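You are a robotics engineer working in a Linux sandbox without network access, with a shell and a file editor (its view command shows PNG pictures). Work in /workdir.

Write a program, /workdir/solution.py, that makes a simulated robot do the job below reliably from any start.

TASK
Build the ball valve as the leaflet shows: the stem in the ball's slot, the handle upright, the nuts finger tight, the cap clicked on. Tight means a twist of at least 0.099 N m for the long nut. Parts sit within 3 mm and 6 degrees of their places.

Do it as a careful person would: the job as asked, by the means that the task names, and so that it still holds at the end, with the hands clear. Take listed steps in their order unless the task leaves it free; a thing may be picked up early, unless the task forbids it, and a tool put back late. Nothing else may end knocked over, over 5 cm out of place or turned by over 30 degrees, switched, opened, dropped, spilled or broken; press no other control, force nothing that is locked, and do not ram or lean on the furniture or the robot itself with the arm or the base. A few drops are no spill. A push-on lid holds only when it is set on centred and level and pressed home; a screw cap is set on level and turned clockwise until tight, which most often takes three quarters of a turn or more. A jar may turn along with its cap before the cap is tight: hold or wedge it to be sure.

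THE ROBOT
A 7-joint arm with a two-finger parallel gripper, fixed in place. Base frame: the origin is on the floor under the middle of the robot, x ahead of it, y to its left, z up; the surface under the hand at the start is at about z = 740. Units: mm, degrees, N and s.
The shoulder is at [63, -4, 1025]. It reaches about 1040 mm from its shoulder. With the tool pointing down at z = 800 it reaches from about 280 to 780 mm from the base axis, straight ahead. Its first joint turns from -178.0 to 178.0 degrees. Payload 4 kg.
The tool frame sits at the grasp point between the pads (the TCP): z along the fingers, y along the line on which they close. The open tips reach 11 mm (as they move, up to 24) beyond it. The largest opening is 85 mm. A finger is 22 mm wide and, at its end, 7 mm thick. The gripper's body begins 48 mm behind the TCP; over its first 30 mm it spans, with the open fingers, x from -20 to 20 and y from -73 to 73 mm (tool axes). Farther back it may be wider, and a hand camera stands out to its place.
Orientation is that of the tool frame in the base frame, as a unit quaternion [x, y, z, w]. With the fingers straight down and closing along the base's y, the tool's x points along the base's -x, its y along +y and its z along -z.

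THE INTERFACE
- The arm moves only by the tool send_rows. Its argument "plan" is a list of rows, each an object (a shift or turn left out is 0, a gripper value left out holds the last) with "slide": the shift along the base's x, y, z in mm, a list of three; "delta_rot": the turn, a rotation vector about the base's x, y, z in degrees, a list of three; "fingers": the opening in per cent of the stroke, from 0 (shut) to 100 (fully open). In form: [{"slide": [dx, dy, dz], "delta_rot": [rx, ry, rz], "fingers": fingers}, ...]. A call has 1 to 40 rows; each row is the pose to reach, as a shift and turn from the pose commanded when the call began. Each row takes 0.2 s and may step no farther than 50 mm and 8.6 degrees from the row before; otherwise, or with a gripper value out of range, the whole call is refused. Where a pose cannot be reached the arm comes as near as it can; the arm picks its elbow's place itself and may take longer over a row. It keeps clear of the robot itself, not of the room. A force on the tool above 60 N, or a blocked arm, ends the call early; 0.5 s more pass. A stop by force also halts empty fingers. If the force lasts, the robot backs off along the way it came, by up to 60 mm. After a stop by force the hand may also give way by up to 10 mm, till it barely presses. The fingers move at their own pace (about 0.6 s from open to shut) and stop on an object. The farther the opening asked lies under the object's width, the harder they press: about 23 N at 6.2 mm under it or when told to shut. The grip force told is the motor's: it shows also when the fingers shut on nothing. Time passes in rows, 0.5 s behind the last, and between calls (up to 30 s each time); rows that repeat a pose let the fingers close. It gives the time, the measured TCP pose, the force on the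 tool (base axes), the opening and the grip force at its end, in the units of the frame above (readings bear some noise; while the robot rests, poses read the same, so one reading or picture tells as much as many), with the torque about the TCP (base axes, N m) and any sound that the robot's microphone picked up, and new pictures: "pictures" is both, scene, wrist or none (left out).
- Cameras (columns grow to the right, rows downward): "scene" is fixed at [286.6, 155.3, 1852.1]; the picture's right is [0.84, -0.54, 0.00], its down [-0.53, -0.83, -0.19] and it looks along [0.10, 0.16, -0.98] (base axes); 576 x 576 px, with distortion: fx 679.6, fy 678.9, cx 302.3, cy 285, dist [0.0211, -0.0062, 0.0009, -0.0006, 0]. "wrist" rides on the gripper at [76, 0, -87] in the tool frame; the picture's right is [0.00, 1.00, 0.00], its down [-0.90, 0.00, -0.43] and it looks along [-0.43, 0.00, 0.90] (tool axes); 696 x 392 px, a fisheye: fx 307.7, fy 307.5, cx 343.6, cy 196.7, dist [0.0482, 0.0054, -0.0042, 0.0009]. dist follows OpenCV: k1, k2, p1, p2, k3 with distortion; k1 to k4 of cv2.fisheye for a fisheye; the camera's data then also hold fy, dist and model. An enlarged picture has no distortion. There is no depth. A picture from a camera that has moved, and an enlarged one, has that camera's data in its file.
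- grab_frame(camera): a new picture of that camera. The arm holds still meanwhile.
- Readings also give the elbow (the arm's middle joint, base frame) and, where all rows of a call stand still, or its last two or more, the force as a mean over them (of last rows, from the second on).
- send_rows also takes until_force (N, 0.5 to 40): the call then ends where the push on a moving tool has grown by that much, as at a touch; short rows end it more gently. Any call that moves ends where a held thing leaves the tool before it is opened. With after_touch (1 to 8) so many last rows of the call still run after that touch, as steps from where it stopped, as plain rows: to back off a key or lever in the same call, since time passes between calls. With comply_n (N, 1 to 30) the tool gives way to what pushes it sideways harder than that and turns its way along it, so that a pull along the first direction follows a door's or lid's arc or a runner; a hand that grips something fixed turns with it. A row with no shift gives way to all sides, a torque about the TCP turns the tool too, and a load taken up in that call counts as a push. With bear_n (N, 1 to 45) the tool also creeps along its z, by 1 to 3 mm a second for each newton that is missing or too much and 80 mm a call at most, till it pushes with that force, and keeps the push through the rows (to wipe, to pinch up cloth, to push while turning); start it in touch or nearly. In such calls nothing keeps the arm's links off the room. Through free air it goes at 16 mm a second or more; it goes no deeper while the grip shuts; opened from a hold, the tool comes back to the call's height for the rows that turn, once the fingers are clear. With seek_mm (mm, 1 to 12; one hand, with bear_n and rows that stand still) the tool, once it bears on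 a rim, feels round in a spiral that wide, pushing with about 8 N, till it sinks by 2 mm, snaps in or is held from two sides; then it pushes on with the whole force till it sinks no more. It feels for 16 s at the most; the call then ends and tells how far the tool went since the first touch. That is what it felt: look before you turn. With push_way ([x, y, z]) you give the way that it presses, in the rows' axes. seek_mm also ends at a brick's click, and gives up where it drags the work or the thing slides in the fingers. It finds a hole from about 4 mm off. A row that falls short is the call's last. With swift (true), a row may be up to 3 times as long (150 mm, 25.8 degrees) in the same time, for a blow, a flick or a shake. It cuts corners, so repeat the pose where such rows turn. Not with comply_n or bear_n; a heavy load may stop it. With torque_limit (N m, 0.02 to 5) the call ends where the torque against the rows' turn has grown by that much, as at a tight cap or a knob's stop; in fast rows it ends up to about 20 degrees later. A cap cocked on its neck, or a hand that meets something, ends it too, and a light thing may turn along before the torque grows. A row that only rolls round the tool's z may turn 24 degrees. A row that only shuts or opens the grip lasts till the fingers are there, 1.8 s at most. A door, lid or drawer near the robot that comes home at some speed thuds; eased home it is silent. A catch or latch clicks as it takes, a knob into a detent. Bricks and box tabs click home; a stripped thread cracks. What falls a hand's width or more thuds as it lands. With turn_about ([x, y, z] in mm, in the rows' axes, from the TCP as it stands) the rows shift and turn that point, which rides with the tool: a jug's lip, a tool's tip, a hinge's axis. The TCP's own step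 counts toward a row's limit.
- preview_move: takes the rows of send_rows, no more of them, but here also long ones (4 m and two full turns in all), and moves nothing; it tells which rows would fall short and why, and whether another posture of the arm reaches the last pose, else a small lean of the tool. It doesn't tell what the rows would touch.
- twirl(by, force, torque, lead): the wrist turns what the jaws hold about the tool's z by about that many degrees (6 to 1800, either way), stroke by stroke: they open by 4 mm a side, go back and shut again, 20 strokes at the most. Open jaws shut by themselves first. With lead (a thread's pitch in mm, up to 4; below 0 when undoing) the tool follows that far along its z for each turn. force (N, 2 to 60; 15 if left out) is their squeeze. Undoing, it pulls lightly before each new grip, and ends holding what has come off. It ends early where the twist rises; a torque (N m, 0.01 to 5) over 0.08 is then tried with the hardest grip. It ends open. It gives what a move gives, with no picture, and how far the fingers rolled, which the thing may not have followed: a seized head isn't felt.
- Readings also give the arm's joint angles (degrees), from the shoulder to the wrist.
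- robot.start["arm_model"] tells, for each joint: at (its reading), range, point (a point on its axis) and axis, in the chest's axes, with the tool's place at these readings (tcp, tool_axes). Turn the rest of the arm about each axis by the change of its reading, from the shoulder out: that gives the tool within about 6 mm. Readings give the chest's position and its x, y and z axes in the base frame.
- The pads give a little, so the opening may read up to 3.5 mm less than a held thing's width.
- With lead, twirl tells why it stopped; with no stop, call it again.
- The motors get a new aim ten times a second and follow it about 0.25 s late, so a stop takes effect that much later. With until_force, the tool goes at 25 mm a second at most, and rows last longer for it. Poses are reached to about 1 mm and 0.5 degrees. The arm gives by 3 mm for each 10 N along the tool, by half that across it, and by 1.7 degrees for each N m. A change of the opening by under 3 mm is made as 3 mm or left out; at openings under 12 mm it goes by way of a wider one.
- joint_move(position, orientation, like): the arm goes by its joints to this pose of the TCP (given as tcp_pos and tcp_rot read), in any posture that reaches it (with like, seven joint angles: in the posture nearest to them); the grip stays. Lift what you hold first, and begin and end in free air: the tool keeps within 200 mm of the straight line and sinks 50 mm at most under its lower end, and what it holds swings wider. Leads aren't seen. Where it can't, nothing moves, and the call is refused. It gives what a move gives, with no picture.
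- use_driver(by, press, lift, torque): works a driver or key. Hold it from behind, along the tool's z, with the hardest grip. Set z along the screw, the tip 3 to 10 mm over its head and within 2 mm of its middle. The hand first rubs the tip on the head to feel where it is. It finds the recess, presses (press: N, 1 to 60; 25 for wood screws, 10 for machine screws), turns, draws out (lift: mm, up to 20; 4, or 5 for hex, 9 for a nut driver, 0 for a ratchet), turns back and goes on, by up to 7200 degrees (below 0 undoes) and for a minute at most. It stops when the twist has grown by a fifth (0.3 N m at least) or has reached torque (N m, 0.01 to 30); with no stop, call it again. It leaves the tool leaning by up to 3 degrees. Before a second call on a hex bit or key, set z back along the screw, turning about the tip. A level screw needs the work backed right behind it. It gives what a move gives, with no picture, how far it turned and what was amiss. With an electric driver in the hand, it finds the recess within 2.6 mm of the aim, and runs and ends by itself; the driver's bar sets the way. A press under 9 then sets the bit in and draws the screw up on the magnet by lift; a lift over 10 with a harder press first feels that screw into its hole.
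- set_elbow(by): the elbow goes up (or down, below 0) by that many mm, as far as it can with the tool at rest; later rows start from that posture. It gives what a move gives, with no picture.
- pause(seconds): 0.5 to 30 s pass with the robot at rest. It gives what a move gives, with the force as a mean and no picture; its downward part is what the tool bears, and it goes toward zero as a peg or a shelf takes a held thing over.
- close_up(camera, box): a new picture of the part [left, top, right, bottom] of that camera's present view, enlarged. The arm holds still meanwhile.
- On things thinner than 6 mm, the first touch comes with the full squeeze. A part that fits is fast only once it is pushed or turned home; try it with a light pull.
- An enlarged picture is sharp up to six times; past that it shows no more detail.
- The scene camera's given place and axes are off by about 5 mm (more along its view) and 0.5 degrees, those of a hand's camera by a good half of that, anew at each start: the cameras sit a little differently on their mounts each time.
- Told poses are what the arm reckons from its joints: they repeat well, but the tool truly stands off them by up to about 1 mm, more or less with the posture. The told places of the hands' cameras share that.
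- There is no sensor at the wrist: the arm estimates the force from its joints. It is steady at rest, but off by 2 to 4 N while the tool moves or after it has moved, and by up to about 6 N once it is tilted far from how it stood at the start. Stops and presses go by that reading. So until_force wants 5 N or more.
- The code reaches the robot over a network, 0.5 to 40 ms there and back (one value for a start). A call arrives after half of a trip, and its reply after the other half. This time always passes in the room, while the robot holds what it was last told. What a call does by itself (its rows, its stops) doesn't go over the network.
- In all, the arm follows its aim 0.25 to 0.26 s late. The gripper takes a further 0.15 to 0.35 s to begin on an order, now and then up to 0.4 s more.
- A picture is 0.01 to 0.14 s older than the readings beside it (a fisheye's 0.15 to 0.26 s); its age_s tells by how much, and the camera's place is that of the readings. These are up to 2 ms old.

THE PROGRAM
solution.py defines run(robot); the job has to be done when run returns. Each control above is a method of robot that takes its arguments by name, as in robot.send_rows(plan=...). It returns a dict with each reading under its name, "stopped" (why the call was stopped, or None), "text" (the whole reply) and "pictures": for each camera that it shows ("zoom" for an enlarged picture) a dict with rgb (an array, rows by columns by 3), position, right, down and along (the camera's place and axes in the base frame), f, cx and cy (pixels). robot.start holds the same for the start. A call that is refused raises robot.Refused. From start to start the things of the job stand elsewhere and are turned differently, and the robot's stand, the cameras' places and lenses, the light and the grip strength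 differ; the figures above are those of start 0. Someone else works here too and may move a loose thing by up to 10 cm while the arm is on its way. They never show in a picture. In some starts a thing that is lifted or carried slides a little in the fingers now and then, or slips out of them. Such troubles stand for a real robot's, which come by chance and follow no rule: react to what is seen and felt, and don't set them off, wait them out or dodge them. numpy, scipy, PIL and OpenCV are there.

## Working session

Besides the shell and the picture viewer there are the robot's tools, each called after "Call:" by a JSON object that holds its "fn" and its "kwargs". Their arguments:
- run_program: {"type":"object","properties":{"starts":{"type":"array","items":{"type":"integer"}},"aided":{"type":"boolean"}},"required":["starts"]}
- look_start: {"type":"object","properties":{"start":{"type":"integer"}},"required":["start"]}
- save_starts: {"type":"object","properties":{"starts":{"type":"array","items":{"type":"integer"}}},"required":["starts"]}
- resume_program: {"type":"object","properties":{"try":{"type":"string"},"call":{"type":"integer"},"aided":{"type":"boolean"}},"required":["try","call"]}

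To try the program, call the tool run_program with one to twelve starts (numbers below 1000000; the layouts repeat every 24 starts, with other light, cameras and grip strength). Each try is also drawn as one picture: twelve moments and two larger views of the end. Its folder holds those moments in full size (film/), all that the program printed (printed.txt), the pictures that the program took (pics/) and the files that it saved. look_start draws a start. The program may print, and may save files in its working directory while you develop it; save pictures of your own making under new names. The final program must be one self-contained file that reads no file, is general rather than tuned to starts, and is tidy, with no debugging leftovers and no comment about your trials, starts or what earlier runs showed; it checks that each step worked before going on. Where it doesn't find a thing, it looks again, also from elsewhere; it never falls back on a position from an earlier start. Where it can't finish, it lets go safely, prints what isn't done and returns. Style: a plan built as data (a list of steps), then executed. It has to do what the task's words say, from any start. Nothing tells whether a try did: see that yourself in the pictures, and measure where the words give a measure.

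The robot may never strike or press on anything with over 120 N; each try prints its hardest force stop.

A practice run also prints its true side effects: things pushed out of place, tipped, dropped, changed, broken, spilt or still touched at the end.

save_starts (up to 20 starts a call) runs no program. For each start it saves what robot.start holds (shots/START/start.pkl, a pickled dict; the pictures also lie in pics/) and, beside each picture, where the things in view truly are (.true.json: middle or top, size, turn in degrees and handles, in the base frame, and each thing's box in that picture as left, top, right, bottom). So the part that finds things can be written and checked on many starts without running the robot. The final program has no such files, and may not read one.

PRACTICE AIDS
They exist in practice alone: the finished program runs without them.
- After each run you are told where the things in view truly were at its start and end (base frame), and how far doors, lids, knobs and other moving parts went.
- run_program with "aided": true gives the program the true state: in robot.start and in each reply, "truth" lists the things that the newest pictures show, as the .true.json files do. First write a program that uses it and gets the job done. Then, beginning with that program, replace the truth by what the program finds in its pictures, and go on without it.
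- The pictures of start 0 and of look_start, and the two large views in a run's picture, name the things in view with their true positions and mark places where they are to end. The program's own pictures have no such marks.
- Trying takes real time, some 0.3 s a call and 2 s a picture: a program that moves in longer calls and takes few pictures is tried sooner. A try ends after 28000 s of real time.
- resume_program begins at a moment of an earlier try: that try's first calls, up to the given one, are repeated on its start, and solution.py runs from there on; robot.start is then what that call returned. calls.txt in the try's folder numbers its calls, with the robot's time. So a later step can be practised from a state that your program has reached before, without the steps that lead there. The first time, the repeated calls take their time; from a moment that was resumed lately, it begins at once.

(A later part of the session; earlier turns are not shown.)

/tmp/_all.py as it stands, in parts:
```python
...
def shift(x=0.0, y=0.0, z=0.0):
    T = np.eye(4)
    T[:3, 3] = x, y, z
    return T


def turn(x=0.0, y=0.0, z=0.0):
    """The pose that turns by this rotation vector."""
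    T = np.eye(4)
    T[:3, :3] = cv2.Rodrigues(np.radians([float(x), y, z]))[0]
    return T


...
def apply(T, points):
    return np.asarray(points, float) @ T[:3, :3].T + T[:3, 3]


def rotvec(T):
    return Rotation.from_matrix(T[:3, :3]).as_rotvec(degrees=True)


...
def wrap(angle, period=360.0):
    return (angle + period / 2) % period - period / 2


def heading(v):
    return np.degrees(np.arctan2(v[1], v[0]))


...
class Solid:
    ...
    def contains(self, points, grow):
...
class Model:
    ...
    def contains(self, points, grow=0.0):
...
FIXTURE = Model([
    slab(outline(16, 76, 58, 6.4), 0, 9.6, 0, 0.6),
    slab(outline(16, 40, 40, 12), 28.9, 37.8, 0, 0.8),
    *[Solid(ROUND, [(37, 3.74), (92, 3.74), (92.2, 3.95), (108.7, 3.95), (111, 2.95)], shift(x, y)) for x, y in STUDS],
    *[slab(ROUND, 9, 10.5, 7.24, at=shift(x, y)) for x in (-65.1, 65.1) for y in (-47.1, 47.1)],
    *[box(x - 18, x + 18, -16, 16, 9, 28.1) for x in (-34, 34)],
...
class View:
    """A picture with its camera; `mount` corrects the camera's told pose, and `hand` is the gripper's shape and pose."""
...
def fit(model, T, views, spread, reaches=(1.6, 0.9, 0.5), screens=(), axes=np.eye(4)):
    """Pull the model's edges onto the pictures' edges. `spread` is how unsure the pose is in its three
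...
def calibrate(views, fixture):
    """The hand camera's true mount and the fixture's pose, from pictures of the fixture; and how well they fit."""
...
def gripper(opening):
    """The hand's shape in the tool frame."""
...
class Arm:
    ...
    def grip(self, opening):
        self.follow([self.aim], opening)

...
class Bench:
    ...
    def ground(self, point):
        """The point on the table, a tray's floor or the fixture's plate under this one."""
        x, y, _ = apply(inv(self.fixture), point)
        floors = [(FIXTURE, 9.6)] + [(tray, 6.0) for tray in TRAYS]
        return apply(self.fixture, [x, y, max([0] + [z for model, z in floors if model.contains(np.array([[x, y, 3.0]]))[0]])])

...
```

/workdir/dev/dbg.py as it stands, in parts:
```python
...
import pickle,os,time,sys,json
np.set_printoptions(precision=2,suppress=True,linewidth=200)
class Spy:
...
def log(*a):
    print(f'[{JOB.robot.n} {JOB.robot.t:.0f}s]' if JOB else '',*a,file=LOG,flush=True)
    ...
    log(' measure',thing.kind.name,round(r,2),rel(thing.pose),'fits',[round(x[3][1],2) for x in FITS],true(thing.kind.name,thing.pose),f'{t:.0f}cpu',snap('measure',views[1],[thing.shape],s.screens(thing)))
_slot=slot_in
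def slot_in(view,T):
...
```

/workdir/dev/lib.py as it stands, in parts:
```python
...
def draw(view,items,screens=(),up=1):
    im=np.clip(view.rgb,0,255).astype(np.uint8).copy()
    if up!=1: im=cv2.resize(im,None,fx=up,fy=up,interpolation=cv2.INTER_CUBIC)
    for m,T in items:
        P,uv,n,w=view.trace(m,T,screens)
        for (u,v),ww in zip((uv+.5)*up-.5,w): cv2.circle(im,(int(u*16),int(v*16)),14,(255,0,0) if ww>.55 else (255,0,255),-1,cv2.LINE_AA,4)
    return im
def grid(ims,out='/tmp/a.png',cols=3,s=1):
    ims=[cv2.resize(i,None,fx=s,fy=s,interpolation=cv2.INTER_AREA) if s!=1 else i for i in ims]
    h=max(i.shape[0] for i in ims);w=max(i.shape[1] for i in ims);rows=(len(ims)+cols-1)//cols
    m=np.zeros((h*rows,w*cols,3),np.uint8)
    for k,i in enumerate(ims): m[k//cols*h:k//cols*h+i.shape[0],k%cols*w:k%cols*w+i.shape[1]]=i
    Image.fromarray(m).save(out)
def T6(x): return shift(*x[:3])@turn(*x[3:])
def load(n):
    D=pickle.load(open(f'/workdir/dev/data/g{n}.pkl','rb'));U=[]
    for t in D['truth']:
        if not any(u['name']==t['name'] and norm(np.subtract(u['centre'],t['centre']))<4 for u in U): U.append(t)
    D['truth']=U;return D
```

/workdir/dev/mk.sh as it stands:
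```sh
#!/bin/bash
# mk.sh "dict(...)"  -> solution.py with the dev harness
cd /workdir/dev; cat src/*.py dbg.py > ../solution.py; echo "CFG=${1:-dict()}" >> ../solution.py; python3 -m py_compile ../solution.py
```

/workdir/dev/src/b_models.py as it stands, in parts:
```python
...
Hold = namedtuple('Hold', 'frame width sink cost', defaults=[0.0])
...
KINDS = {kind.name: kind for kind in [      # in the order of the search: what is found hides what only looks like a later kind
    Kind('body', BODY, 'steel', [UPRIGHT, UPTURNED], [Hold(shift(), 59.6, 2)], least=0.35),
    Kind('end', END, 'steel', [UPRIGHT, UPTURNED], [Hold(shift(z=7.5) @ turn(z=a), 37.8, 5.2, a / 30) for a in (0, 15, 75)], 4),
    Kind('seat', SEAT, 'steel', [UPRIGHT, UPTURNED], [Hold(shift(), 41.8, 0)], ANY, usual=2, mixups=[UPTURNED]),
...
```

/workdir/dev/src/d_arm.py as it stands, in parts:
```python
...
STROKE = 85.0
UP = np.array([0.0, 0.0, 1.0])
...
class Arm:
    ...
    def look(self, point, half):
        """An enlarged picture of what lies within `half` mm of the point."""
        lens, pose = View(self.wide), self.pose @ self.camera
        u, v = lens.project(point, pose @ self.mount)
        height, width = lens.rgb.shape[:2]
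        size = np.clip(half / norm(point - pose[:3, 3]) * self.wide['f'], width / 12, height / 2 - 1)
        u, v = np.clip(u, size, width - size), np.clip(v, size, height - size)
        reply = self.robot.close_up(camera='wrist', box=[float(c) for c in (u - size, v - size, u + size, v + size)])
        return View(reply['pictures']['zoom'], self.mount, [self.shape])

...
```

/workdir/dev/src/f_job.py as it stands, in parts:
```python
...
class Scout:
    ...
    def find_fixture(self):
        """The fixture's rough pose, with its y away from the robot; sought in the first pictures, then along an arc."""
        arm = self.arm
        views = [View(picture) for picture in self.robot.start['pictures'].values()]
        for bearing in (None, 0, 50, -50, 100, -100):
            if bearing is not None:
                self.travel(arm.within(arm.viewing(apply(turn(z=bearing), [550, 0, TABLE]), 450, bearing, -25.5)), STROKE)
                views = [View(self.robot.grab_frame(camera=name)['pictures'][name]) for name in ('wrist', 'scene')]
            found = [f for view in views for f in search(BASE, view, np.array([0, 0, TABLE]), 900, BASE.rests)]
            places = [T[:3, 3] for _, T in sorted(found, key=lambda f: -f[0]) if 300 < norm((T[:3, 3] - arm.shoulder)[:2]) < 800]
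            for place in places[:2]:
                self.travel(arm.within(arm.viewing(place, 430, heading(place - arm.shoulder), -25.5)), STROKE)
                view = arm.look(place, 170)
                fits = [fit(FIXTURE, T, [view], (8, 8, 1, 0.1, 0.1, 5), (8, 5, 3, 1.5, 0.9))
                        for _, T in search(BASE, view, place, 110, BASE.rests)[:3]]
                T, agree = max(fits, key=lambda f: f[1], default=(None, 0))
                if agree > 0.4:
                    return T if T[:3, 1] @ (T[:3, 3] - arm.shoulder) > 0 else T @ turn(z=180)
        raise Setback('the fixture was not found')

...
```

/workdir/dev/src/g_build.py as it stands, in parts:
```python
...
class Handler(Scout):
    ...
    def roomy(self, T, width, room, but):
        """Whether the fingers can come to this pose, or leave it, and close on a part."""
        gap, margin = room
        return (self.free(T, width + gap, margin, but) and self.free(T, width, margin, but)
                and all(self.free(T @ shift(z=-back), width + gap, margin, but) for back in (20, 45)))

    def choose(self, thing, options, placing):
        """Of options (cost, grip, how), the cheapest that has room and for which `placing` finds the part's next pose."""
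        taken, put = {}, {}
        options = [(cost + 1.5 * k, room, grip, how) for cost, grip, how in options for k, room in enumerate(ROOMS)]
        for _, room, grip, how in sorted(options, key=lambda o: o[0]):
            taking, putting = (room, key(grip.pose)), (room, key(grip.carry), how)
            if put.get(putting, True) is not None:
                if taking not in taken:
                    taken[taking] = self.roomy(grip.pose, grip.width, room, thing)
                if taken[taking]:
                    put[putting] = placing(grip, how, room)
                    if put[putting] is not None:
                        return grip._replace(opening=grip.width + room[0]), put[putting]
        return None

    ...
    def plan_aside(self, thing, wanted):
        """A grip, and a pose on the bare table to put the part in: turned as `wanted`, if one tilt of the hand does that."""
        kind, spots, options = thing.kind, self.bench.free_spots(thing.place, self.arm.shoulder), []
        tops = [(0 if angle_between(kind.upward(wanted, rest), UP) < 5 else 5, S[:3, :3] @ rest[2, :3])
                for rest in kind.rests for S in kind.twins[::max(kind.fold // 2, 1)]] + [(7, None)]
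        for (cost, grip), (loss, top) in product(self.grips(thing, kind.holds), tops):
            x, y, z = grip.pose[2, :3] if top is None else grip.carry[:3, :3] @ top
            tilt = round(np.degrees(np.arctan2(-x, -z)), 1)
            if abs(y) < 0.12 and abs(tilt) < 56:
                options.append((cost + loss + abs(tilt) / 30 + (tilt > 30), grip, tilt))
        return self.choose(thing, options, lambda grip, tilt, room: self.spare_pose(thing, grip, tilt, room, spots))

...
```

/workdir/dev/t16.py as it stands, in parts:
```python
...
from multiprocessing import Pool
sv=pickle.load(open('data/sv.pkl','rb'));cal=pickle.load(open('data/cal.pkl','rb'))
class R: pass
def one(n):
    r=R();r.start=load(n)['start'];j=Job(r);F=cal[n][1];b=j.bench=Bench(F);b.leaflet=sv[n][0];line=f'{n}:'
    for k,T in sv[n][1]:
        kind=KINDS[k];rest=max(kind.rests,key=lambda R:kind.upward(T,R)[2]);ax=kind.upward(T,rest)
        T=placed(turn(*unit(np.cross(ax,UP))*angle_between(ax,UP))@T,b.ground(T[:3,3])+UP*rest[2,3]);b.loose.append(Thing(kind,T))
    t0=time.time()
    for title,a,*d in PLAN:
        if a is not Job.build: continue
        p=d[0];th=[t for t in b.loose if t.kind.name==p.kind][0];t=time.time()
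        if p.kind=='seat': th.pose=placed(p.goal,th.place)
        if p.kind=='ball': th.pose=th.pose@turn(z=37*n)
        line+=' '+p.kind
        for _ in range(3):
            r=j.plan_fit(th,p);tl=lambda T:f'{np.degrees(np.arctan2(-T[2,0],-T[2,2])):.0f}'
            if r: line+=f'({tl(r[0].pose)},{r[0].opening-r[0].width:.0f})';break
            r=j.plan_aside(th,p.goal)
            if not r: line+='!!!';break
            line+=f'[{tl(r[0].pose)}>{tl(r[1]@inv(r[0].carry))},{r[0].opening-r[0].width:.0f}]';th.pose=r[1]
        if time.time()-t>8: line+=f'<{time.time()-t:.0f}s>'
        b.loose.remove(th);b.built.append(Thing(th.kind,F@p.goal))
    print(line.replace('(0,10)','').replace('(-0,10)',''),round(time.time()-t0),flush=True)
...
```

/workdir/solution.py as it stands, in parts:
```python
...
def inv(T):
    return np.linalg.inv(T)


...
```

```bash
cd /workdir/dev/src; python3 - <<'E'
s=open('b_models.py').read()
s=s.replace("""[Hold(shift(), 59.6, 2)], least=0.35),""","""
         [Hold(shift(), 59.6, 2), Hold(shift(z=14), 59.6, 6, 2), Hold(shift(0, -8.1, 8) @ turn(z=90), 75.8, 6, 3)], least=0.35),""").replace("UPTURNED], \n","UPTURNED],\n")
open('b_models.py','w').write(s)
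s=open('g_build.py').read()
s=s.replace("""                    taken[taking] = self.roomy(grip.pose, grip.width, room, thing)
""","""                    fingers = apply(inv(grip.carry), gripper(round(min(grip.width + room[0], STROKE))).points)
                    taken[taking] = not thing.kind.model.contains(fingers, 0.5).any() and self.roomy(grip.pose, grip.width, room, thing)
""")
s=s.replace("< 5 else 5, S[:3","< 5 else 7, S[:3").replace("[(7, None)]","[(9, None)]")
open('g_build.py','w').write(s)
s=open('../t16.py').read()
s=s.replace("b.ground(T[:3,3])+UP*rest[2,3])","b.ground(T[:3,3])+UP*(rest[2,3]+8*(k=='seal' or (k=='washer' and 46<apply(inv(F),T[:3,3])[1]<83 and abs(wrap(apply(inv(F),T[:3,3])[0]-160,50))<4))))")
open('../t16.py','w').write(s)
E
cd ..; timeout 570 python3 t16.py
```

```text
0: seal seat ball body stem seat seal end washer washer washer washer(10,10) nut[40>-50,10] nut[0>0,10][40>-50,10] nut[40>-50,10] nut[40>-50,10] ring(30,10) handle cap(10,10) 9
1: seal seat ball body stem seat seal end washer washer washer washer nut[40>-50,10] nut[40>-50,10] nut[50>-40,7] nut[40>-50,10] ring(30,10) handle cap(10,10) 9
3: seal[-20>-20,10] seat(10,7) ball body stem seat seal(10,10) end washer washer washer washer nut[-10>-10,10][40>-50,10] nut[40>-50,10] nut[0>0,5][40>-50,10] nut[40>-50,7] ring(30,10) handle cap(10,10) 9
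2: seal seat ball body stem seat seal end washer washer(10,10) washer washer nut[-40>50,10] nut[40>-50,10] nut[0>0,10][40>-50,10] nut[40>-50,10] ring(30,10) handle cap[0>0,10](10,10) 11
4: seal seat ball body stem seat seal end washer washer washer washer nut[0>0,10][40>-50,10] nut[40>-50,10] nut[40>-50,10] nut[40>-50,10] ring(30,10) handle cap(10,10) 10
5: seal(10,5) seat ball body stem seat(-10,10) seal end washer washer washer washer nut[40>-50,10] nut[40>-50,10] nut[40>-50,10] nut[-30>-30,7][0>0,10][40>-50,10] ring(30,10) handle cap(10,10) 10
6: seal seat ball body stem seat seal end washer washer washer washer nut[0>0,10][0>0,10][40>-50,10] nut!!! nut!!! nut!!! ring(10,10) handle cap(10,10) 11
7: seal seat ball body stem seat seal end washer washer washer washer nut[40>-50,10] nut[0>0,10][40>-50,10] nut[40>-50,10] nut[40>-50,10] ring(30,10) handle cap(10,7) 10
8: seal seat ball body stem seat seal end[-20>-20,10] washer washer washer washer nut[40>-50,10] nut[-20>-20,10][40>-50,10] nut[40>-50,10] nut[40>-50,10] ring(20,10) handle cap(10,10) 10
9: seal seat ball body stem seat seal end washer washer washer washer nut[40>-50,10] nut[40>-50,10] nut[40>-50,10] nut[40>-50,10] ring(30,10) handle cap(10,10) 10
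10: seal seat ball body stem seat(10,10) seal end washer washer washer washer nut[40>-50,10] nut[40>-50,10] nut[0>0,10][40>-50,10] nut[40>-50,10] ring(30,10) handle cap(10,7) 10
11: seal seat ball body stem seat seal end washer washer(-10,10) washer washer nut[40>-50,10] nut[0>0,10][40>-50,10] nut[-10>-10,10][40>-50,10] nut[40>-50,10] ring(30,10) handle cap(10,10) 10
13: seal seat ball body stem seat seal end washer washer washer washer nut[40>-50,10] nut[40>-50,10] nut[-10>-10,10][40>-50,10] nut[40>-50,10] ring(30,10) handle cap(10,10) 11
12: seal seat ball[20>20,10] body stem seat seal end washer washer washer(10,10) washer(-10,5) nut[0>0,10][40>-50,10] nut[40>-50,10] nut[40>-50,10] nut[0>0,10][40>-50,10] ring(30,10) handle cap(10,10) 15
14: seal(10,5) seat ball body stem seat seal end washer washer washer washer(-10,10) nut[0>0,10][40>-50,10] nut[-30>-30,10][40>-50,10] nut[40>-50,10] nut[40>-50,10] ring(30,10) handle cap(10,10) 10
15: seal seat ball[-30>-30,10] body stem(-10,10) seat seal end washer washer washer washer nut[0>0,10][40>-50,10] nut[0>0,10][40>-50,10] nut[-20>-20,10][40>-50,10] nut[20>20,10][40>-50,10] ring(30,10) handle cap(50,5) 12
16: seal seat ball body stem seat seal end washer washer washer washer nut[40>-50,10] nut[40>-50,10] nut[50>-40,7] nut[20>20,10][40>-50,10] ring(30,10) handle cap[0>0,10](10,10) 12
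17: seal(10,5) seat ball body stem seat[-30>-30,10] seal end washer washer washer washer nut[40>-50,10] nut[40>-50,10] nut[40>-50,10] nut[40>-50,10] ring(30,10) handle cap(10,10) 9
18: seal(10,5) seat ball body stem seat seal end(-10,10) washer washer washer washer nut[40>-50,5] nut[40>-50,10] nut[40>-50,10] nut!!! ring(20,10) handle cap(10,10) 8
19: seal(-10,5) seat ball body stem seat[-20>-20,10] seal end washer washer washer washer nut[40>-50,10] nut[0>0,10][40>-50,10] nut[0>0,10][40>-50,10] nut[40>-50,10] ring(30,10) handle cap[0>0,5](10,10) 10
20: seal seat ball[-10>-10,10] body stem seat seal end washer washer washer washer nut[40>-50,10] nut[0>0,10][40>-50,10] nut[10>10,10][40>-50,10] nut[0>0,10][40>-50,10] ring(30,10) handle cap(10,10) 11
21: seal seat ball body stem seat[-20>-20,10] seal end washer washer washer washer nut[0>0,10][40>-50,10] nut[0>0,10][40>-50,10] nut[40>-50,10] nut[40>-50,10] ring(20,10) handle cap(10,10) 11
22: seal seat(10,7) ball body[-10>-10,10] stem seat seal end washer washer washer(10,10) washer(10,10) nut[-20>-20,10][40>-50,10] nut[40>-50,10] nut[40>-50,10] nut[-10>-10,10][40>-50,10] ring(20,7) handle cap(10,5) 9
23: seal seat ball[20>20,10] body stem seat seal end washer washer washer washer nut[-10>-10,10][40>-50,10] nut[-40>50,10] nut[40>-50,10] nut[40>-50,10] ring(30,10) handle cap[0>0,10](10,10) 11
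```

```bash
cd /workdir/dev
./mk.sh "dict(stop=4)"
```

```text
(no output)
```

Call:
{"fn": "run_program", "kwargs": {"starts": [13,4], "aided": true}}

```text
start 13: the program ran to its end; ended at 233 s after 145 calls; force stops 0; side effects: none; picture: runs/021_start13/film.png
truly, at the start (base frame, mm): body seal middle [580.0, 222.0, 755.0], turned -94.0 degrees; body seal middle [575.0, 304.0, 755.0], turned -90.0 degrees; ball seat middle [349.0, -65.0, 746.0], turned -109.0 degrees; ball seat middle [443.0, 277.0, 745.0], turned -85.0 degrees; slotted ball middle [390.0, 83.0, 756.0], turned 170.0 degrees; centre body middle [351.0, 209.0, 763.0], turned 152.0 degrees; upper valve end middle [490.0, 373.0, 755.0], turned -1.0 degrees; stud washer middle [560.0, -125.0, 747.0], turned -96.0 degrees; stud washer middle [580.0, -160.0, 755.0], turned -90.0 degrees; stud washer middle [540.0, -179.0, 747.0], turned -81.0 degrees; stud washer middle [553.0, -243.0, 747.0], turned -107.0 degrees; valve stem middle [400.0, -123.0, 752.0], turned -93.0 degrees; gland ring middle [415.0, -159.0, 757.0], turned -90.0 degrees; wing handle middle [415.0, -211.0, 781.0], turned -90.0 degrees; long nut middle [484.0, 207.0, 746.0], turned -58.0 degrees; long nut middle [419.0, -394.0, 746.0], turned -30.0 degrees
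truly, at the end (base frame, mm): body seal middle [515.0, 49.0, 780.0], turned -50.0 degrees; body seal middle [575.0, 304.0, 755.0], turned -90.0 degrees; ball seat middle [516.0, 50.0, 786.0], turned -111.0 degrees; ball seat middle [443.0, 277.0, 745.0], turned -85.0 degrees; slotted ball middle [516.0, 50.0, 803.0], turned -90.0 degrees; centre body middle [351.0, 209.0, 763.0], turned 152.0 degrees; upper valve end middle [490.0, 373.0, 755.0], turned -1.0 degrees; stud washer middle [560.0, -125.0, 747.0], turned -96.0 degrees; stud washer middle [580.0, -160.0, 755.0], turned -90.0 degrees; stud washer middle [540.0, -179.0, 747.0], turned -81.0 degrees; stud washer middle [553.0, -243.0, 747.0], turned -107.0 degrees; valve stem middle [400.0, -123.0, 752.0], turned -93.0 degrees; gland ring middle [415.0, -159.0, 757.0], turned -90.0 degrees; wing handle middle [415.0, -211.0, 781.0], turned -90.0 degrees; long nut middle [484.0, 207.0, 746.0], turned -58.0 degrees; long nut middle [419.0, -394.0, 746.0], turned -30.0 degrees
find the fixture and the parts: the arm did not get there
find the fixture and the parts: the arm did not get there
lower seal: the fingers did not close on the seal
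NOT RIGHT
The valve is built.

start 4: the program ran to its end; ended at 27 s after 18 calls; force stops 0; side effects: none; picture: runs/021_start4/film.png
truly, at the start (base frame, mm): body seal middle [248.0, 639.0, 755.0], turned -49.0 degrees; body seal middle [191.0, 692.0, 755.0], turned -45.0 degrees; ball seat middle [221.0, 300.0, 746.0], turned -59.0 degrees; ball seat middle [193.0, 568.0, 745.0], turned -73.0 degrees; slotted ball middle [251.0, 409.0, 756.0], turned 147.0 degrees; centre body middle [348.0, 588.0, 763.0], turned 28.0 degrees; upper valve end middle [132.0, 464.0, 755.0], turned -89.0 degrees; stud washer middle [466.0, 368.0, 747.0], turned -26.0 degrees; stud washer middle [502.0, 332.0, 747.0], turned -53.0 degrees; stud washer middle [559.0, 332.0, 755.0], turned -45.0 degrees; stud washer middle [595.0, 296.0, 755.0], turned -48.0 degrees; valve stem middle [366.0, 285.0, 752.0], turned -45.0 degrees; gland ring middle [406.0, 252.0, 757.0], turned -45.0 degrees; wing handle middle [443.0, 215.0, 781.0], turned -45.0 degrees; long nut middle [668.0, 256.0, 746.0], turned 31.0 degrees; long nut middle [542.0, 289.0, 752.0], turned 160.0 degrees
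truly, at the end (base frame, mm): body seal middle [248.0, 639.0, 755.0], turned -49.0 degrees; body seal middle [191.0, 692.0, 755.0], turned -45.0 degrees; ball seat middle [221.0, 300.0, 746.0], turned -59.0 degrees; ball seat middle [193.0, 568.0, 745.0], turned -73.0 degrees; slotted ball middle [251.0, 409.0, 756.0], turned 147.0 degrees; centre body middle [348.0, 588.0, 763.0], turned 28.0 degrees; upper valve end middle [132.0, 464.0, 755.0], turned -89.0 degrees; stud washer middle [466.0, 368.0, 747.0], turned -26.0 degrees; stud washer middle [502.0, 332.0, 747.0], turned -53.0 degrees; stud washer middle [559.0, 332.0, 755.0], turned -45.0 degrees; stud washer middle [595.0, 296.0, 755.0], turned -48.0 degrees; valve stem middle [366.0, 285.0, 752.0], turned -45.0 degrees; gland ring middle [406.0, 252.0, 757.0], turned -45.0 degrees; wing handle middle [443.0, 215.0, 781.0], turned -45.0 degrees; long nut middle [668.0, 256.0, 746.0], turned 31.0 degrees; long nut middle [542.0, 289.0, 752.0], turned 160.0 degrees
find the fixture and the parts: the arm did not get there
find the fixture and the parts: the arm did not get there
find the fixture and the parts: the arm did not get there
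find the fixture and the parts: the arm did not get there
find the fixture and the parts: the arm did not get there
find the fixture and the parts: the arm did not get there
Not done: find the fixture and the parts; lower seal; lower seat, cup up; ball, slot to the front
```

```bash
cd /workdir/runs; cut -c1-260 021_start13/log.txt; head -5 021_start4/log.txt; head -8 021_start4/calls.txt
```

```text
[0 0s] == 0 find the fixture and the parts
[1 5s]    ! send_rows out of reach, approached as far as the arm can: row 12 (row 12: joint 6, 7 at its end (1 is at the shoulder); short by 8.0 mm and 1.0 degrees) J [8, 44, 10, 43, -5, 118, -176]
[2 5s]    ! send_rows out of reach, approached as far as the arm can: row 1 (row 1: joint 6, 7 at its end (1 is at the shoulder); short by 6.0 mm and 1.0 degrees) J [8, 44, 10, 43, -5, 118, -176]
[3 6s]    ! send_rows out of reach, approached as far as the arm can: row 1 (row 1: joint 6, 7 at its end (1 is at the shoulder); short by 5.0 mm and 1.0 degrees) J [8, 45, 10, 43, -5, 118, -176]
[3 6s] SETBACK the arm did not get there
[3 6s] == retry 0 find the fixture and the parts
[4 8s]    ! send_rows out of reach, approached as far as the arm can: row 1 (row 1: joint 6, 7 at its end (1 is at the shoulder); short by 5.0 mm and 1.0 degrees) J [8, 45, 10, 43, -5, 118, -176]
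[5 9s]    ! send_rows out of reach, approached as far as the arm can: row 1 (row 1: joint 6, 7 at its end (1 is at the shoulder); short by 4.0 mm and 1.0 degrees) J [8, 45, 10, 42, -5, 118, -176]
[6 10s]    ! send_rows out of reach, approached as far as the arm can: row 1 (row 1: joint 6, 7 at its end (1 is at the shoulder); short by 3.0 mm and 1.0 degrees) J [8, 45, 10, 42, -6, 118, -176]
[6 10s] SETBACK the arm did not get there
[6 10s] == retry 0 find the fixture and the parts
[7 12s]    ! send_rows out of reach, approached as far as the arm can: row 1 (row 1: joint 6, 7 at its end (1 is at the shoulder); short by 3.0 mm and 1.0 degrees) J [8, 45, 10, 42, -6, 118, -176]
[8 13s]    ! send_rows out of reach, approached as far as the arm can: row 1 (row 1: joint 6, 7 at its end (1 is at the shoulder); short by 3.0 mm and 1.0 degrees) J [8, 45, 10, 43, -6, 118, -176]
[9 14s]    ! send_rows out of reach, approached as far as the arm can: row 1 (row 1: joint 6, 7 at its end (1 is at the shoulder); short by 4.0 mm and 1.0 degrees) J [8, 45, 10, 42, -6, 118, -176]
[31 39s]  spot body [np.float64(0.55), np.float64(0.11), np.float64(0.06), np.float64(0.05), np.float64(0.04), np.float64(0.03)] 3cpu 
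[31 39s]  spot end [np.float64(0.71), np.float64(0.06), np.float64(0.06), np.float64(0.05), np.float64(0.05), np.float64(0.05)] 1cpu 
[31 39s]  spot seat [np.float64(0.84), np.float64(0.8), np.float64(0.18), np.float64(0.08), np.float64(0.07), np.float64(0.05)] 2cpu 
[31 39s]  spot seal [np.float64(0.95), np.float64(0.89), np.float64(0.01), np.float64(0.01), np.float64(0.01), np.float64(0.01)] 1cpu 
[31 39s]  spot ball [np.float64(0.22), np.float64(0.06), np.float64(0.06), np.float64(0.05), np.float64(0.05), np.float64(0.03)] 1cpu 
[31 39s]  spot stem [np.float64(0.48), np.float64(0.23), np.float64(0.21), np.float64(0.21), np.float64(0.21), np.float64(0.2)] 5cpu 
[31 39s]  spot handle [np.float64(0.73), np.float64(0.01), np.float64(0.01), np.float64(0.01), np.float64(0.0), np.float64(0.0)] 1cpu 
[31 39s]  spot ring [np.float64(0.8), np.float64(0.02), np.float64(0.02), np.float64(0.01), np.float64(0.0), np.float64(0.0)] 5cpu 
[31 39s]  spot washer [np.float64(0.88), np.float64(0.87), np.float64(0.86), np.float64(0.81), np.float64(0.3), np.float64(0.26)] 2cpu 
[31 39s]  spot nut [np.float64(0.73), np.float64(0.69), np.float64(0.65), np.float64(0.6), np.float64(0.3), np.float64(0.29)] 6cpu 
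[31 39s]  spot cap [np.float64(0.54), np.float64(0.23), np.float64(0.2), np.float64(0.19), np.float64(0.19), np.float64(0.18)] 10cpu 
[31 39s] survey 39cpu body[-161, -167] end[-328, -24] seat[114, -169] seat[-233, -72] seal[-256, 59] seal[-174, 63] ball[-35, -130] stem[171, -120] handle[260, -106] ring[208, -106] washer[293, 31] washer[229, 19] washer[174, 39] washer[209, 61] nut[-158, -32]
[31 39s] == 1 lower seal
[33 73s]  spot seal [np.float64(0.88)] 0cpu s000
[35 75s]  measure seal 0.58 [-171.4   65.5   16.7   -0.2    0.    88.6] fits [np.float64(0.6), np.float64(0.59), np.float64(0.6), np.float64(0.59)] true-est [-0.65 -1.41 -1.02] tilt 0 yaw -4 0cpu s001
[35 75s]  plan_fit w7 o17 pick yaw -151 tilt 0 roll 3 -> [ 0.   0.  39.2] yaw -180 tilt -0 roll -9 1cpu
[39 81s]   guarded end off [0.1 0.5 0.5] F [ 0.2  0.1 -0.8]
[42 85s] pick SETBACK the fingers did not close on the seal [np.float64(0.52)] s002
[42 85s] SETBACK the fingers did not close on the seal
[42 85s] == retry 1 lower seal
[44 86s]  spot seal [np.float64(0.88)] 0cpu s003
[46 88s]  measure seal 0.61 [-171.7   62.8   14.3    3.5   -5.4   88.7] fits [np.float64(0.66), np.float64(0.57), np.float64(0.57)] true-est [-0.41 -0.66  1.37] tilt 0 yaw -11 0cpu s004
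[46 88s]  plan_fit w7 o17 pick yaw -151 tilt 0 roll 8 -> [ 0.   0.  39.2] yaw -100 tilt 4 roll 72 0cpu
[50 94s]   guarded end off [ 0.8 -0.3  0. ] F [ 1.   -1.3   1.21]
[52 96s]  pick 0.47 moved [ 0.7 -0.3  0.  -0.   0.  -0. ] op 6.8 carry [ 0.62  0.   -0.05] s005
[54 98s]  line_up firm 0.43 [ 1.2  0.9  0.   0.  -0.  -0. ] slid 0.76 [ 0.6  1.2 -2.3  1.7 -6.5 -0. ] onto 0.45 [ 1.5 -0.8  0.  -0.3] op 6.8 s006
[56 103s]   guarded end off [-0.6 -0.3 -0.4] F [-1.6   0.7  -1.11] part [ 1.  -1.1 51.8]
[57 103s]  line_up firm 0.79 [ 0.1 -0.7 -0.   0.   0.   0. ] slid 0.82 [ 0.  -0.9  0.5  0.9  0.8  0.1] onto 0.44 [ 0.5 -0.5  0.  -0.2] op 6.8 s007
[59 105s]   guarded STOP off [-0.5  0.   7. ] F [-1.1  0.2  0.6] part [ 0.  -0.5 48.2]
[61 106s]  line_up firm 0.81 [-0.3  0.3  0.   0.  -0.   0. ] slid 0.84 [-0.7  0.   1.1  1.2  0.5  0.1] onto 0.26 [ 1.  -0.1  0.  -0.1] op 6.8 s008
[63 109s]   guarded STOP off [0.4 1.2 7. ] F [-1.8   0.61  1.89] part [ 1.4  1.1 48.2]
[67 117s]   guarded STOP off [ 0.5 -0.6  9.2] F [ 2.6  -1.2   0.71]
[72 123s]    ! send_rows stopped in row 3: the held thing left the tool; the commanded pose is now the measured one J 
[72 123s]   push from [ 0.5 -0.6 67.5] [(1.5, 8), (3.4, 17), (4.8, 24), (5.2, 28), (3.4, -1)]
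[75 130s]   guarded STOP off [0.2 0.4 5.3] F [ 0.   0.2 -0.6]
[80 136s]    ! send_rows stopped in row 4: the held thing left the tool; the commanded pose is now the measured one J 
[80 136s]   push from [ 0.2  0.4 63.6] [(0.4, 9), (1.2, 20), (1.5, 26), (1.6, 28), (0.7, 2)]
[83 141s]  inspect True [np.float64(0.68), np.float64(0.56), np.float64(0.41)] coat [0.78 0.93] [ 0.  -0.   0.3  1.2 -0.4  0. ] true-est [ 0.8  -0.99  2.05] tilt 0 yaw 40 s009
[83 141s] == 2 lower seat, cup up
[86 146s]  spot seat [np.float64(0.84)] 0cpu s010
[88 148s]  measure seat 0.7 [ 114.5 -166.7    9.9   -0.2    0.    86.8] fits [np.float64(0.79), np.float64(0.79), np.float64(0.78), np.float64(0.65), np.float64(0.7)] true-est [ 0.19 -0.56 -1.92] tilt 0 yaw -19 0cpu s011
[88 148s]  plan_fit w41.8 o51.8 pick yaw -93 tilt 0 roll 99 -> [ 0.   0.  45.3] yaw -90 tilt -0 roll 84 0cpu
[92 153s]   guarded end off [ 0.2 -0.7 -0. ] F [ 0.7  -0.41 -2.2 ]
[94 156s]  pick 0.5 moved [-0.9  0.  -0.   0.   0.  -0. ] op 41.6 carry [0.07 0.   0.16] s012
[96 158s]  line_up firm 0.46 [-0.9  0.4  0.   0.  -0.   0. ] slid 0.53 [ -2.7   0.9   3.5  -0.1 -29.3  -0. ] onto 0.55 [ 0.  0.  0. -0.] op 41.6 s013
[98 162s]   guarded end off [-0.4 -0.3 -0.5] F [ 2.8  -1.71 -0.99] part [-0.3 -0.3 54.8]
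[99 162s]  line_up firm 0.5 [-0.2  0.3  0.  -0.  -0.  -0. ] slid 0.58 [ -2.    0.6   3.1  -0.  -30.6   0. ] onto 0.43 [ 0.4 -0.2  0.  -0.1] op 41.6 s014
[101 165s]   guarded STOP off [-1.1 -0.1  6.4] F [ 1.5  -0.6   0.01] part [-0.7 -0.3 49.2]
[103 166s]  line_up firm 0.49 [-0.4  0.   0.  -0.   0.   0. ] slid 0.55 [ -2.2   0.    3.4  -0.1 -31.1  -0. ] onto 0.5 [ 1.2  0.   0.  -0. ] op 41.6 s015
[105 169s]   guarded STOP off [0.1 0.1 8. ] F [ 1.4 -0.2 -0.1] part [ 1.4  0.2 50.8]
[107 170s]  line_up firm 0.45 [ 0.  0.  0. -0. -0.  0.] slid 0.82 [-1.9 -0.2  3.2 -0.4 -6.8 -0. ] onto 0.49 [ 0.8 -0.3  0.  -0.1] op 41.6 s016
[109 173s]   guarded STOP off [-0.4 -0.3  2.4] F [-2.6   1.3   0.69] part [ 1.3 -0.7 45.2]
[113 179s]  inspect True [np.float64(0.4), np.float64(0.42), np.float64(0.22)] coat [0.99 0.71] [ 0.   0.   0.  -1.6  2.6 -0. ] true-est [ 0.78 -0.98  1.95] tilt 0 yaw -20 s017
[113 179s] == 3 ball, slot to the front
[116 185s]  spot ball [np.float64(0.43)] 0cpu s018
[118 188s]  measure ball 0.41 [ -32.5 -124.7   17.9   -0.2    0.    88.6] fits [np.float64(0.66), np.float64(0.66), np.float64(0.66), np.float64(0.65)] true-est [-0.78 -1.31 -0.38] tilt 0 yaw -100 0cpu s019
[121 194s]  slot 0.05 [ -33.1 -125.9   17.9   -0.2   -0.1   46.6] seen from -47 true-est [-0.17 -0.11 -0.38] tilt 0 yaw -100 s020
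[124 202s]  slot -0.0 [ -31.4 -126.1   17.9   -0.2   -0.    64. ] seen from 26 true-est [-1.88  0.04 -0.39] tilt 0 yaw -100 s021
[128 211s]  slot 0.97 [ -32.7 -125.3   17.9    0.    -0.2  -99.1] seen from 9 true-est [-0.58 -0.75 -0.38] tilt 0 yaw -100 s022
[128 211s]  plan_fit w41.4 o51.4 pick yaw -99 tilt 0 roll 67 -> [ 0.   0.  62.8] yaw 0 tilt 0 roll 174 0cpu
[132 215s]   guarded end off [-0.4 -0.5  0.3] F [ 0.   0.2 -1.7]
[134 218s]  pick 0.69 moved [-0.3 -0.3  0.  -0.  -0.   0. ] op 41.1 carry [-0.53  0.    0.54] s023
[136 222s]  line_up firm 0.62 [ 0.2  0.4  0.   0.  -0.   0. ] slid 0.71 [-0.3  0.4  0.9  0.1 -0.   0.2] onto 0.47 [ 0.6 -1.5  0.  -0.2] op 41.1 s024
[138 226s]   guarded end off [ 0.  -0.5  0. ] F [ 2.5  -0.21 -1.79] part [ 0.7 -2.  76.8]
[139 226s]  line_up firm 0.66 [-0.5 -0.1  0.  -0.  -0.   0. ] slid 0.75 [-1.  -0.1  0.9 -0.1 -0.3  0.5] onto 0.41 [ 0.7  0.1  0.  -0. ] op 41.1 s025
[141 229s]   guarded STOP off [-0.3 -0.2  4. ] F [ 0.7  0.2 -0.6] part [ 0.5 -0.1 64.3]
[145 233s]  slot 0.75 [-0.  -0.1 66.   1.2 -0.4 -1.9] seen from 1 true-est [-0.25  0.18 -1.73] tilt 0 yaw -0 s026
[145 233s]  inspect False [np.float64(0.66), np.float64(0.71), np.float64(0.71), np.float64(0.72)] coat [1.   0.68] [-0.  -0.1  3.2  1.2 -0.4 -1.9] true-est [-0.26  0.07  1.44] tilt 0 yaw -0 s027
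[145 233s] END real 203 cpu 55
[0 0s] == 0 find the fixture and the parts
[1 6s]    ! send_rows out of reach, approached as far as the arm can: row 11 (row 11: joint 6, 7 at its end (1 is at the shoulder); short by 34.0 mm and 6.0 degrees) J [55, 46, -7, 40, 5, 117, 175]
[2 6s]    ! send_rows out of reach, approached as far as the arm can: row 1 (row 1: joint 6, 7 at its end (1 is at the shoulder); short by 14.0 mm and 3.0 degrees) J [55, 46, -7, 40, 5, 117, 175]
[3 7s]    ! send_rows out of reach, approached as far as the arm can: row 1 (row 1: joint 6, 7 at its end (1 is at the shoulder); short by 29.0 mm and 5.0 degrees) J [55, 46, -7, 39, 5, 118, 176]
[3 7s] SETBACK the arm did not get there
1 5.5 s send_rows
2 6.2 s send_rows
3 7.0 s send_rows
4 9.5 s send_rows
5 10.2 s send_rows
6 10.9 s send_rows
7 13.4 s send_rows
8 14.1 s send_rows
```

```bash
cd /workdir/dev; ls ../runs/021_start13/pics | head -12; cat > t17.py <<'E'
from lib import *
import json
def pic(p):
    d=json.load(open(p.replace('.png','.json')));d['rgb']=np.array(Image.open(p).convert('RGB'));return d
fs=sorted(glob.glob('../runs/021_start13/pics/*zoom*.png'))[:5]
print(fs,open(fs[0].replace('.png','.json')).read())
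S=pickle.load(open('../runs/021_start13/step01.pkl','rb'));F=S['bench'][0];print(S['mount'][:3,3],rotvec(S['mount']),F[:3,3],rotvec(F))
cal=pickle.load(open('data/cal.pkl','rb'));print(cal[13][1][:3,3],rotvec(cal[13][1]),pickle.load(open('m13.pkl','rb')))
print([round(cal[n][1][2,3],1) for n in range(24)])
grid([draw(View(pic(f),S['mount']),[(FIXTURE,F)]) for f in fs],cols=3,s=.6)
E
python3 t17.py
```

```text
000_scene.json
000_scene.png
000_wrist.json
000_wrist.png
012_zoom.json
012_zoom.png
014_zoom.json
014_zoom.png
017_zoom.json
017_zoom.png
019_zoom.json
019_zoom.png
['../runs/021_start13/pics/012_zoom.png', '../runs/021_start13/pics/014_zoom.png', '../runs/021_start13/pics/017_zoom.png', '../runs/021_start13/pics/019_zoom.png', '../runs/021_start13/pics/021_zoom.png'] {"position": [508.0, 35.3, 1167.9], "right": [-0.0834, 0.9965, -0.0008], "down": [0.9965, 0.0834, 0.0087], "along": [0.0088, 0.0, -1.0], "f": 794.4, "cx": 347.7, "cy": 352.1, "age_s": 0.242}
[ 0.69 -0.23  6.14] [-0.14 -0.13  0.48] [516.11  49.9  738.75] [  0.24  -0.02 -89.94]
[515.15  49.32 740.08] [ -0.12   0.05 -90.09] (array([-0.14,  0.58,  4.26,  0.04,  0.2 ,  0.21]), array([[ -0. ,   1. ,   0. , 515.3],
       [ -1. ,  -0. ,   0. ,  49.2],
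       [  0. ,   0. ,   1. , 740. ],
       [  0. ,   0. ,   0. ,   1. ]]))
[np.float64(740.0), np.float64(740.1), np.float64(740.2), np.float64(739.6), np.float64(740.7), np.float64(739.7), np.float64(740.3), np.float64(740.4), np.float64(739.7), np.float64(740.2), np.float64(740.7), np.float64(740.2), np.float64(739.5), np.float64(740.1), np.float64(740.4), np.float64(740.8), np.float64(740.3), np.float64(740.0), np.float64(740.1), np.float64(740.2), np.float64(740.6), np.float64(739.6), np.float64(740.3), np.float64(740.5)]
```

View /tmp/a.png

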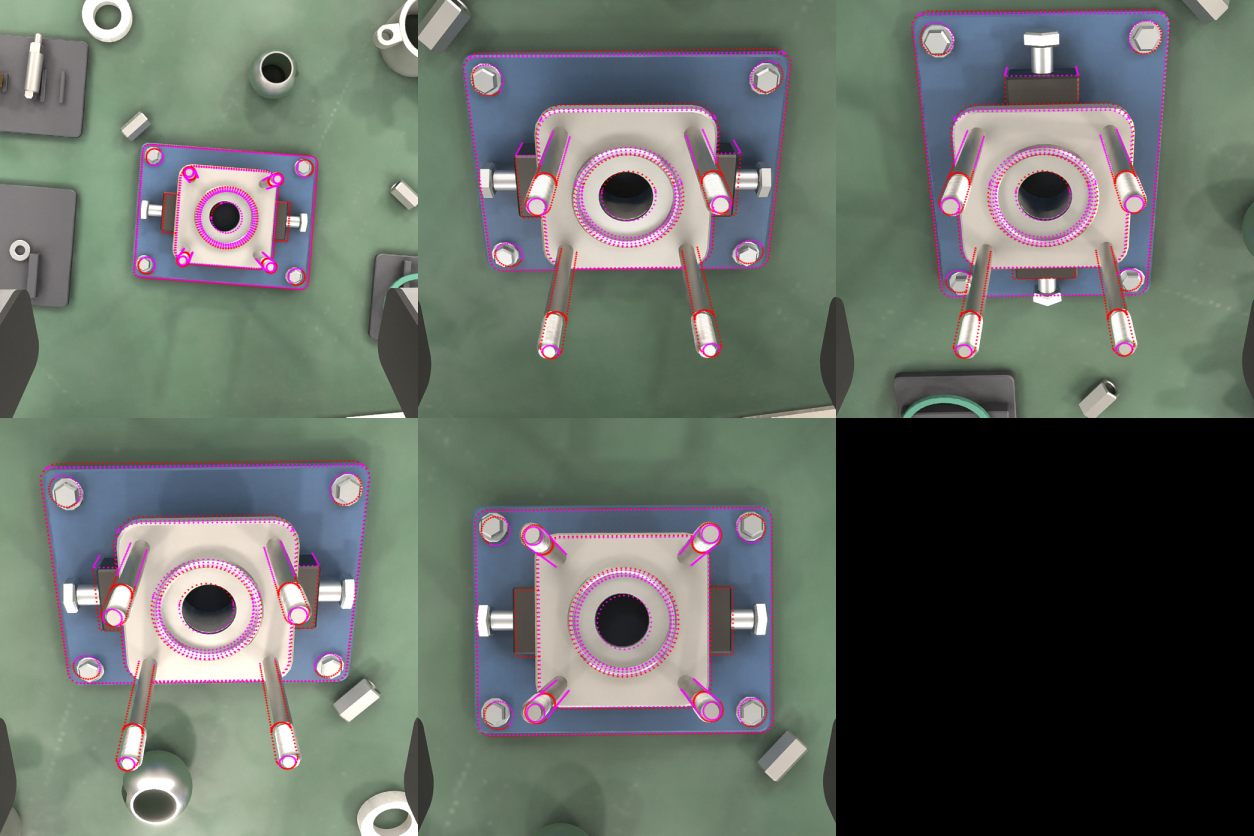

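```bash
cd /workdir/dev; cat > t18.py <<'E'
from lib import *
import json
def pic(p):
    d=json.load(open(p.replace('.png','.json')));d['rgb']=np.array(Image.open(p).convert('RGB'));return d
fs=sorted(glob.glob('../runs/021_start13/pics/*zoom*.png'))[1:5]
m,F=pickle.load(open('m13.pkl','rb'))
for f in fs:
    v=View(pic(f),T6(m));T,a=fit(FIXTURE,F,[v],(8,8,6,.5,.5,3),(9,6,3.5,2,1,.5));print(apply(inv(F),v.eye),(inv(F)@T)[:3,3],rotvec(inv(F)@T),a)
vs=[View(pic(f)) for f in fs];M,F2,a=calibrate(vs,F);print(M[:3,3],rotvec(M),F2[:3,3],a)
print(open(fs[0].replace('.png','.json')).read())
E
python3 t18.py; grep -n "" ../runs/021_start13/calls.txt | sed -n 9,22p
```

```text
[   1.61 -102.83  267.21] [-0.    0.25  0.24] [-0.02  0.11 -0.14] 0.742294871294626
[102.93   0.58 267.01] [-0.31 -0.9   0.14] [-0.12  0.09  1.2 ] 0.7216960788371228
[  0.2  101.12 266.82] [ 1.24  0.6  -0.18] [-0.15 -0.08  0.92] 0.7132835404115044
[  0.57   0.67 291.24] [-0.93  2.26  2.61] [ 0.92 -0.07  0.07] 0.7345203570246999
[ 0.7  -0.24  6.16] [-0.14 -0.13  0.49] [516.11  49.92 738.73] 0.713477884823321
{"position": [410.1, 47.9, 1010.8], "right": [0.0028, 1.0, 0.0039], "down": [0.901, -0.0042, 0.4337], "along": [0.4337, 0.0022, -0.901], "f": 912.0, "cx": 346.6, "cy": 347.9, "age_s": 0.229}
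9:9 13.7 s send_rows
10:10 13.7 s close_up
11:11 16.0 s send_rows
12:12 16.0 s close_up
13:13 19.0 s send_rows
14:14 19.0 s close_up
15:15 21.9 s send_rows
16:16 21.9 s close_up
17:17 23.3 s send_rows
18:18 23.3 s close_up
19:19 25.8 s send_rows
20:20 25.8 s close_up
21:21 28.1 s send_rows
22:22 28.1 s close_up
```

```bash
cd /workdir/dev/src; python3 - <<'E'
s=open('d_arm.py').read()
s=s.replace('''        """An enlarged picture of what lies within `half` mm of the point."""
''','''        """An enlarged picture of what lies within `half` mm of the point, once the arm has come to rest."""
        self.state = self.robot.pause(seconds=0.6)
''')
open('d_arm.py','w').write(s)
s=open('f_job.py').read()
s=s.replace("450, bearing, -25.5","450, bearing + 180, -25.5").replace("heading(place - arm.shoulder), -25.5","heading(arm.shoulder - place), -25.5")
open('f_job.py','w').write(s)
s=open('../dbg.py').read()
s=s.replace("np.set_printoptions(precision=2,suppress=True,linewidth=200)","np.set_printoptions(precision=2,suppress=True,linewidth=200,legacy='1.25')")
s=s.replace("_slot=slot_in","""_cal=calibrate
def calibrate(v,F):
    r=_cal(v,F);log('calibrate',r[0][:3,3],rotvec(r[0]),r[1][:3,3],rotvec(r[1]),round(r[2],2));return r
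_slot=slot_in""")
open('../dbg.py','w').write(s)
E
cd ..; ./mk.sh "dict(stop=13)"
```

```text
(no output)
```

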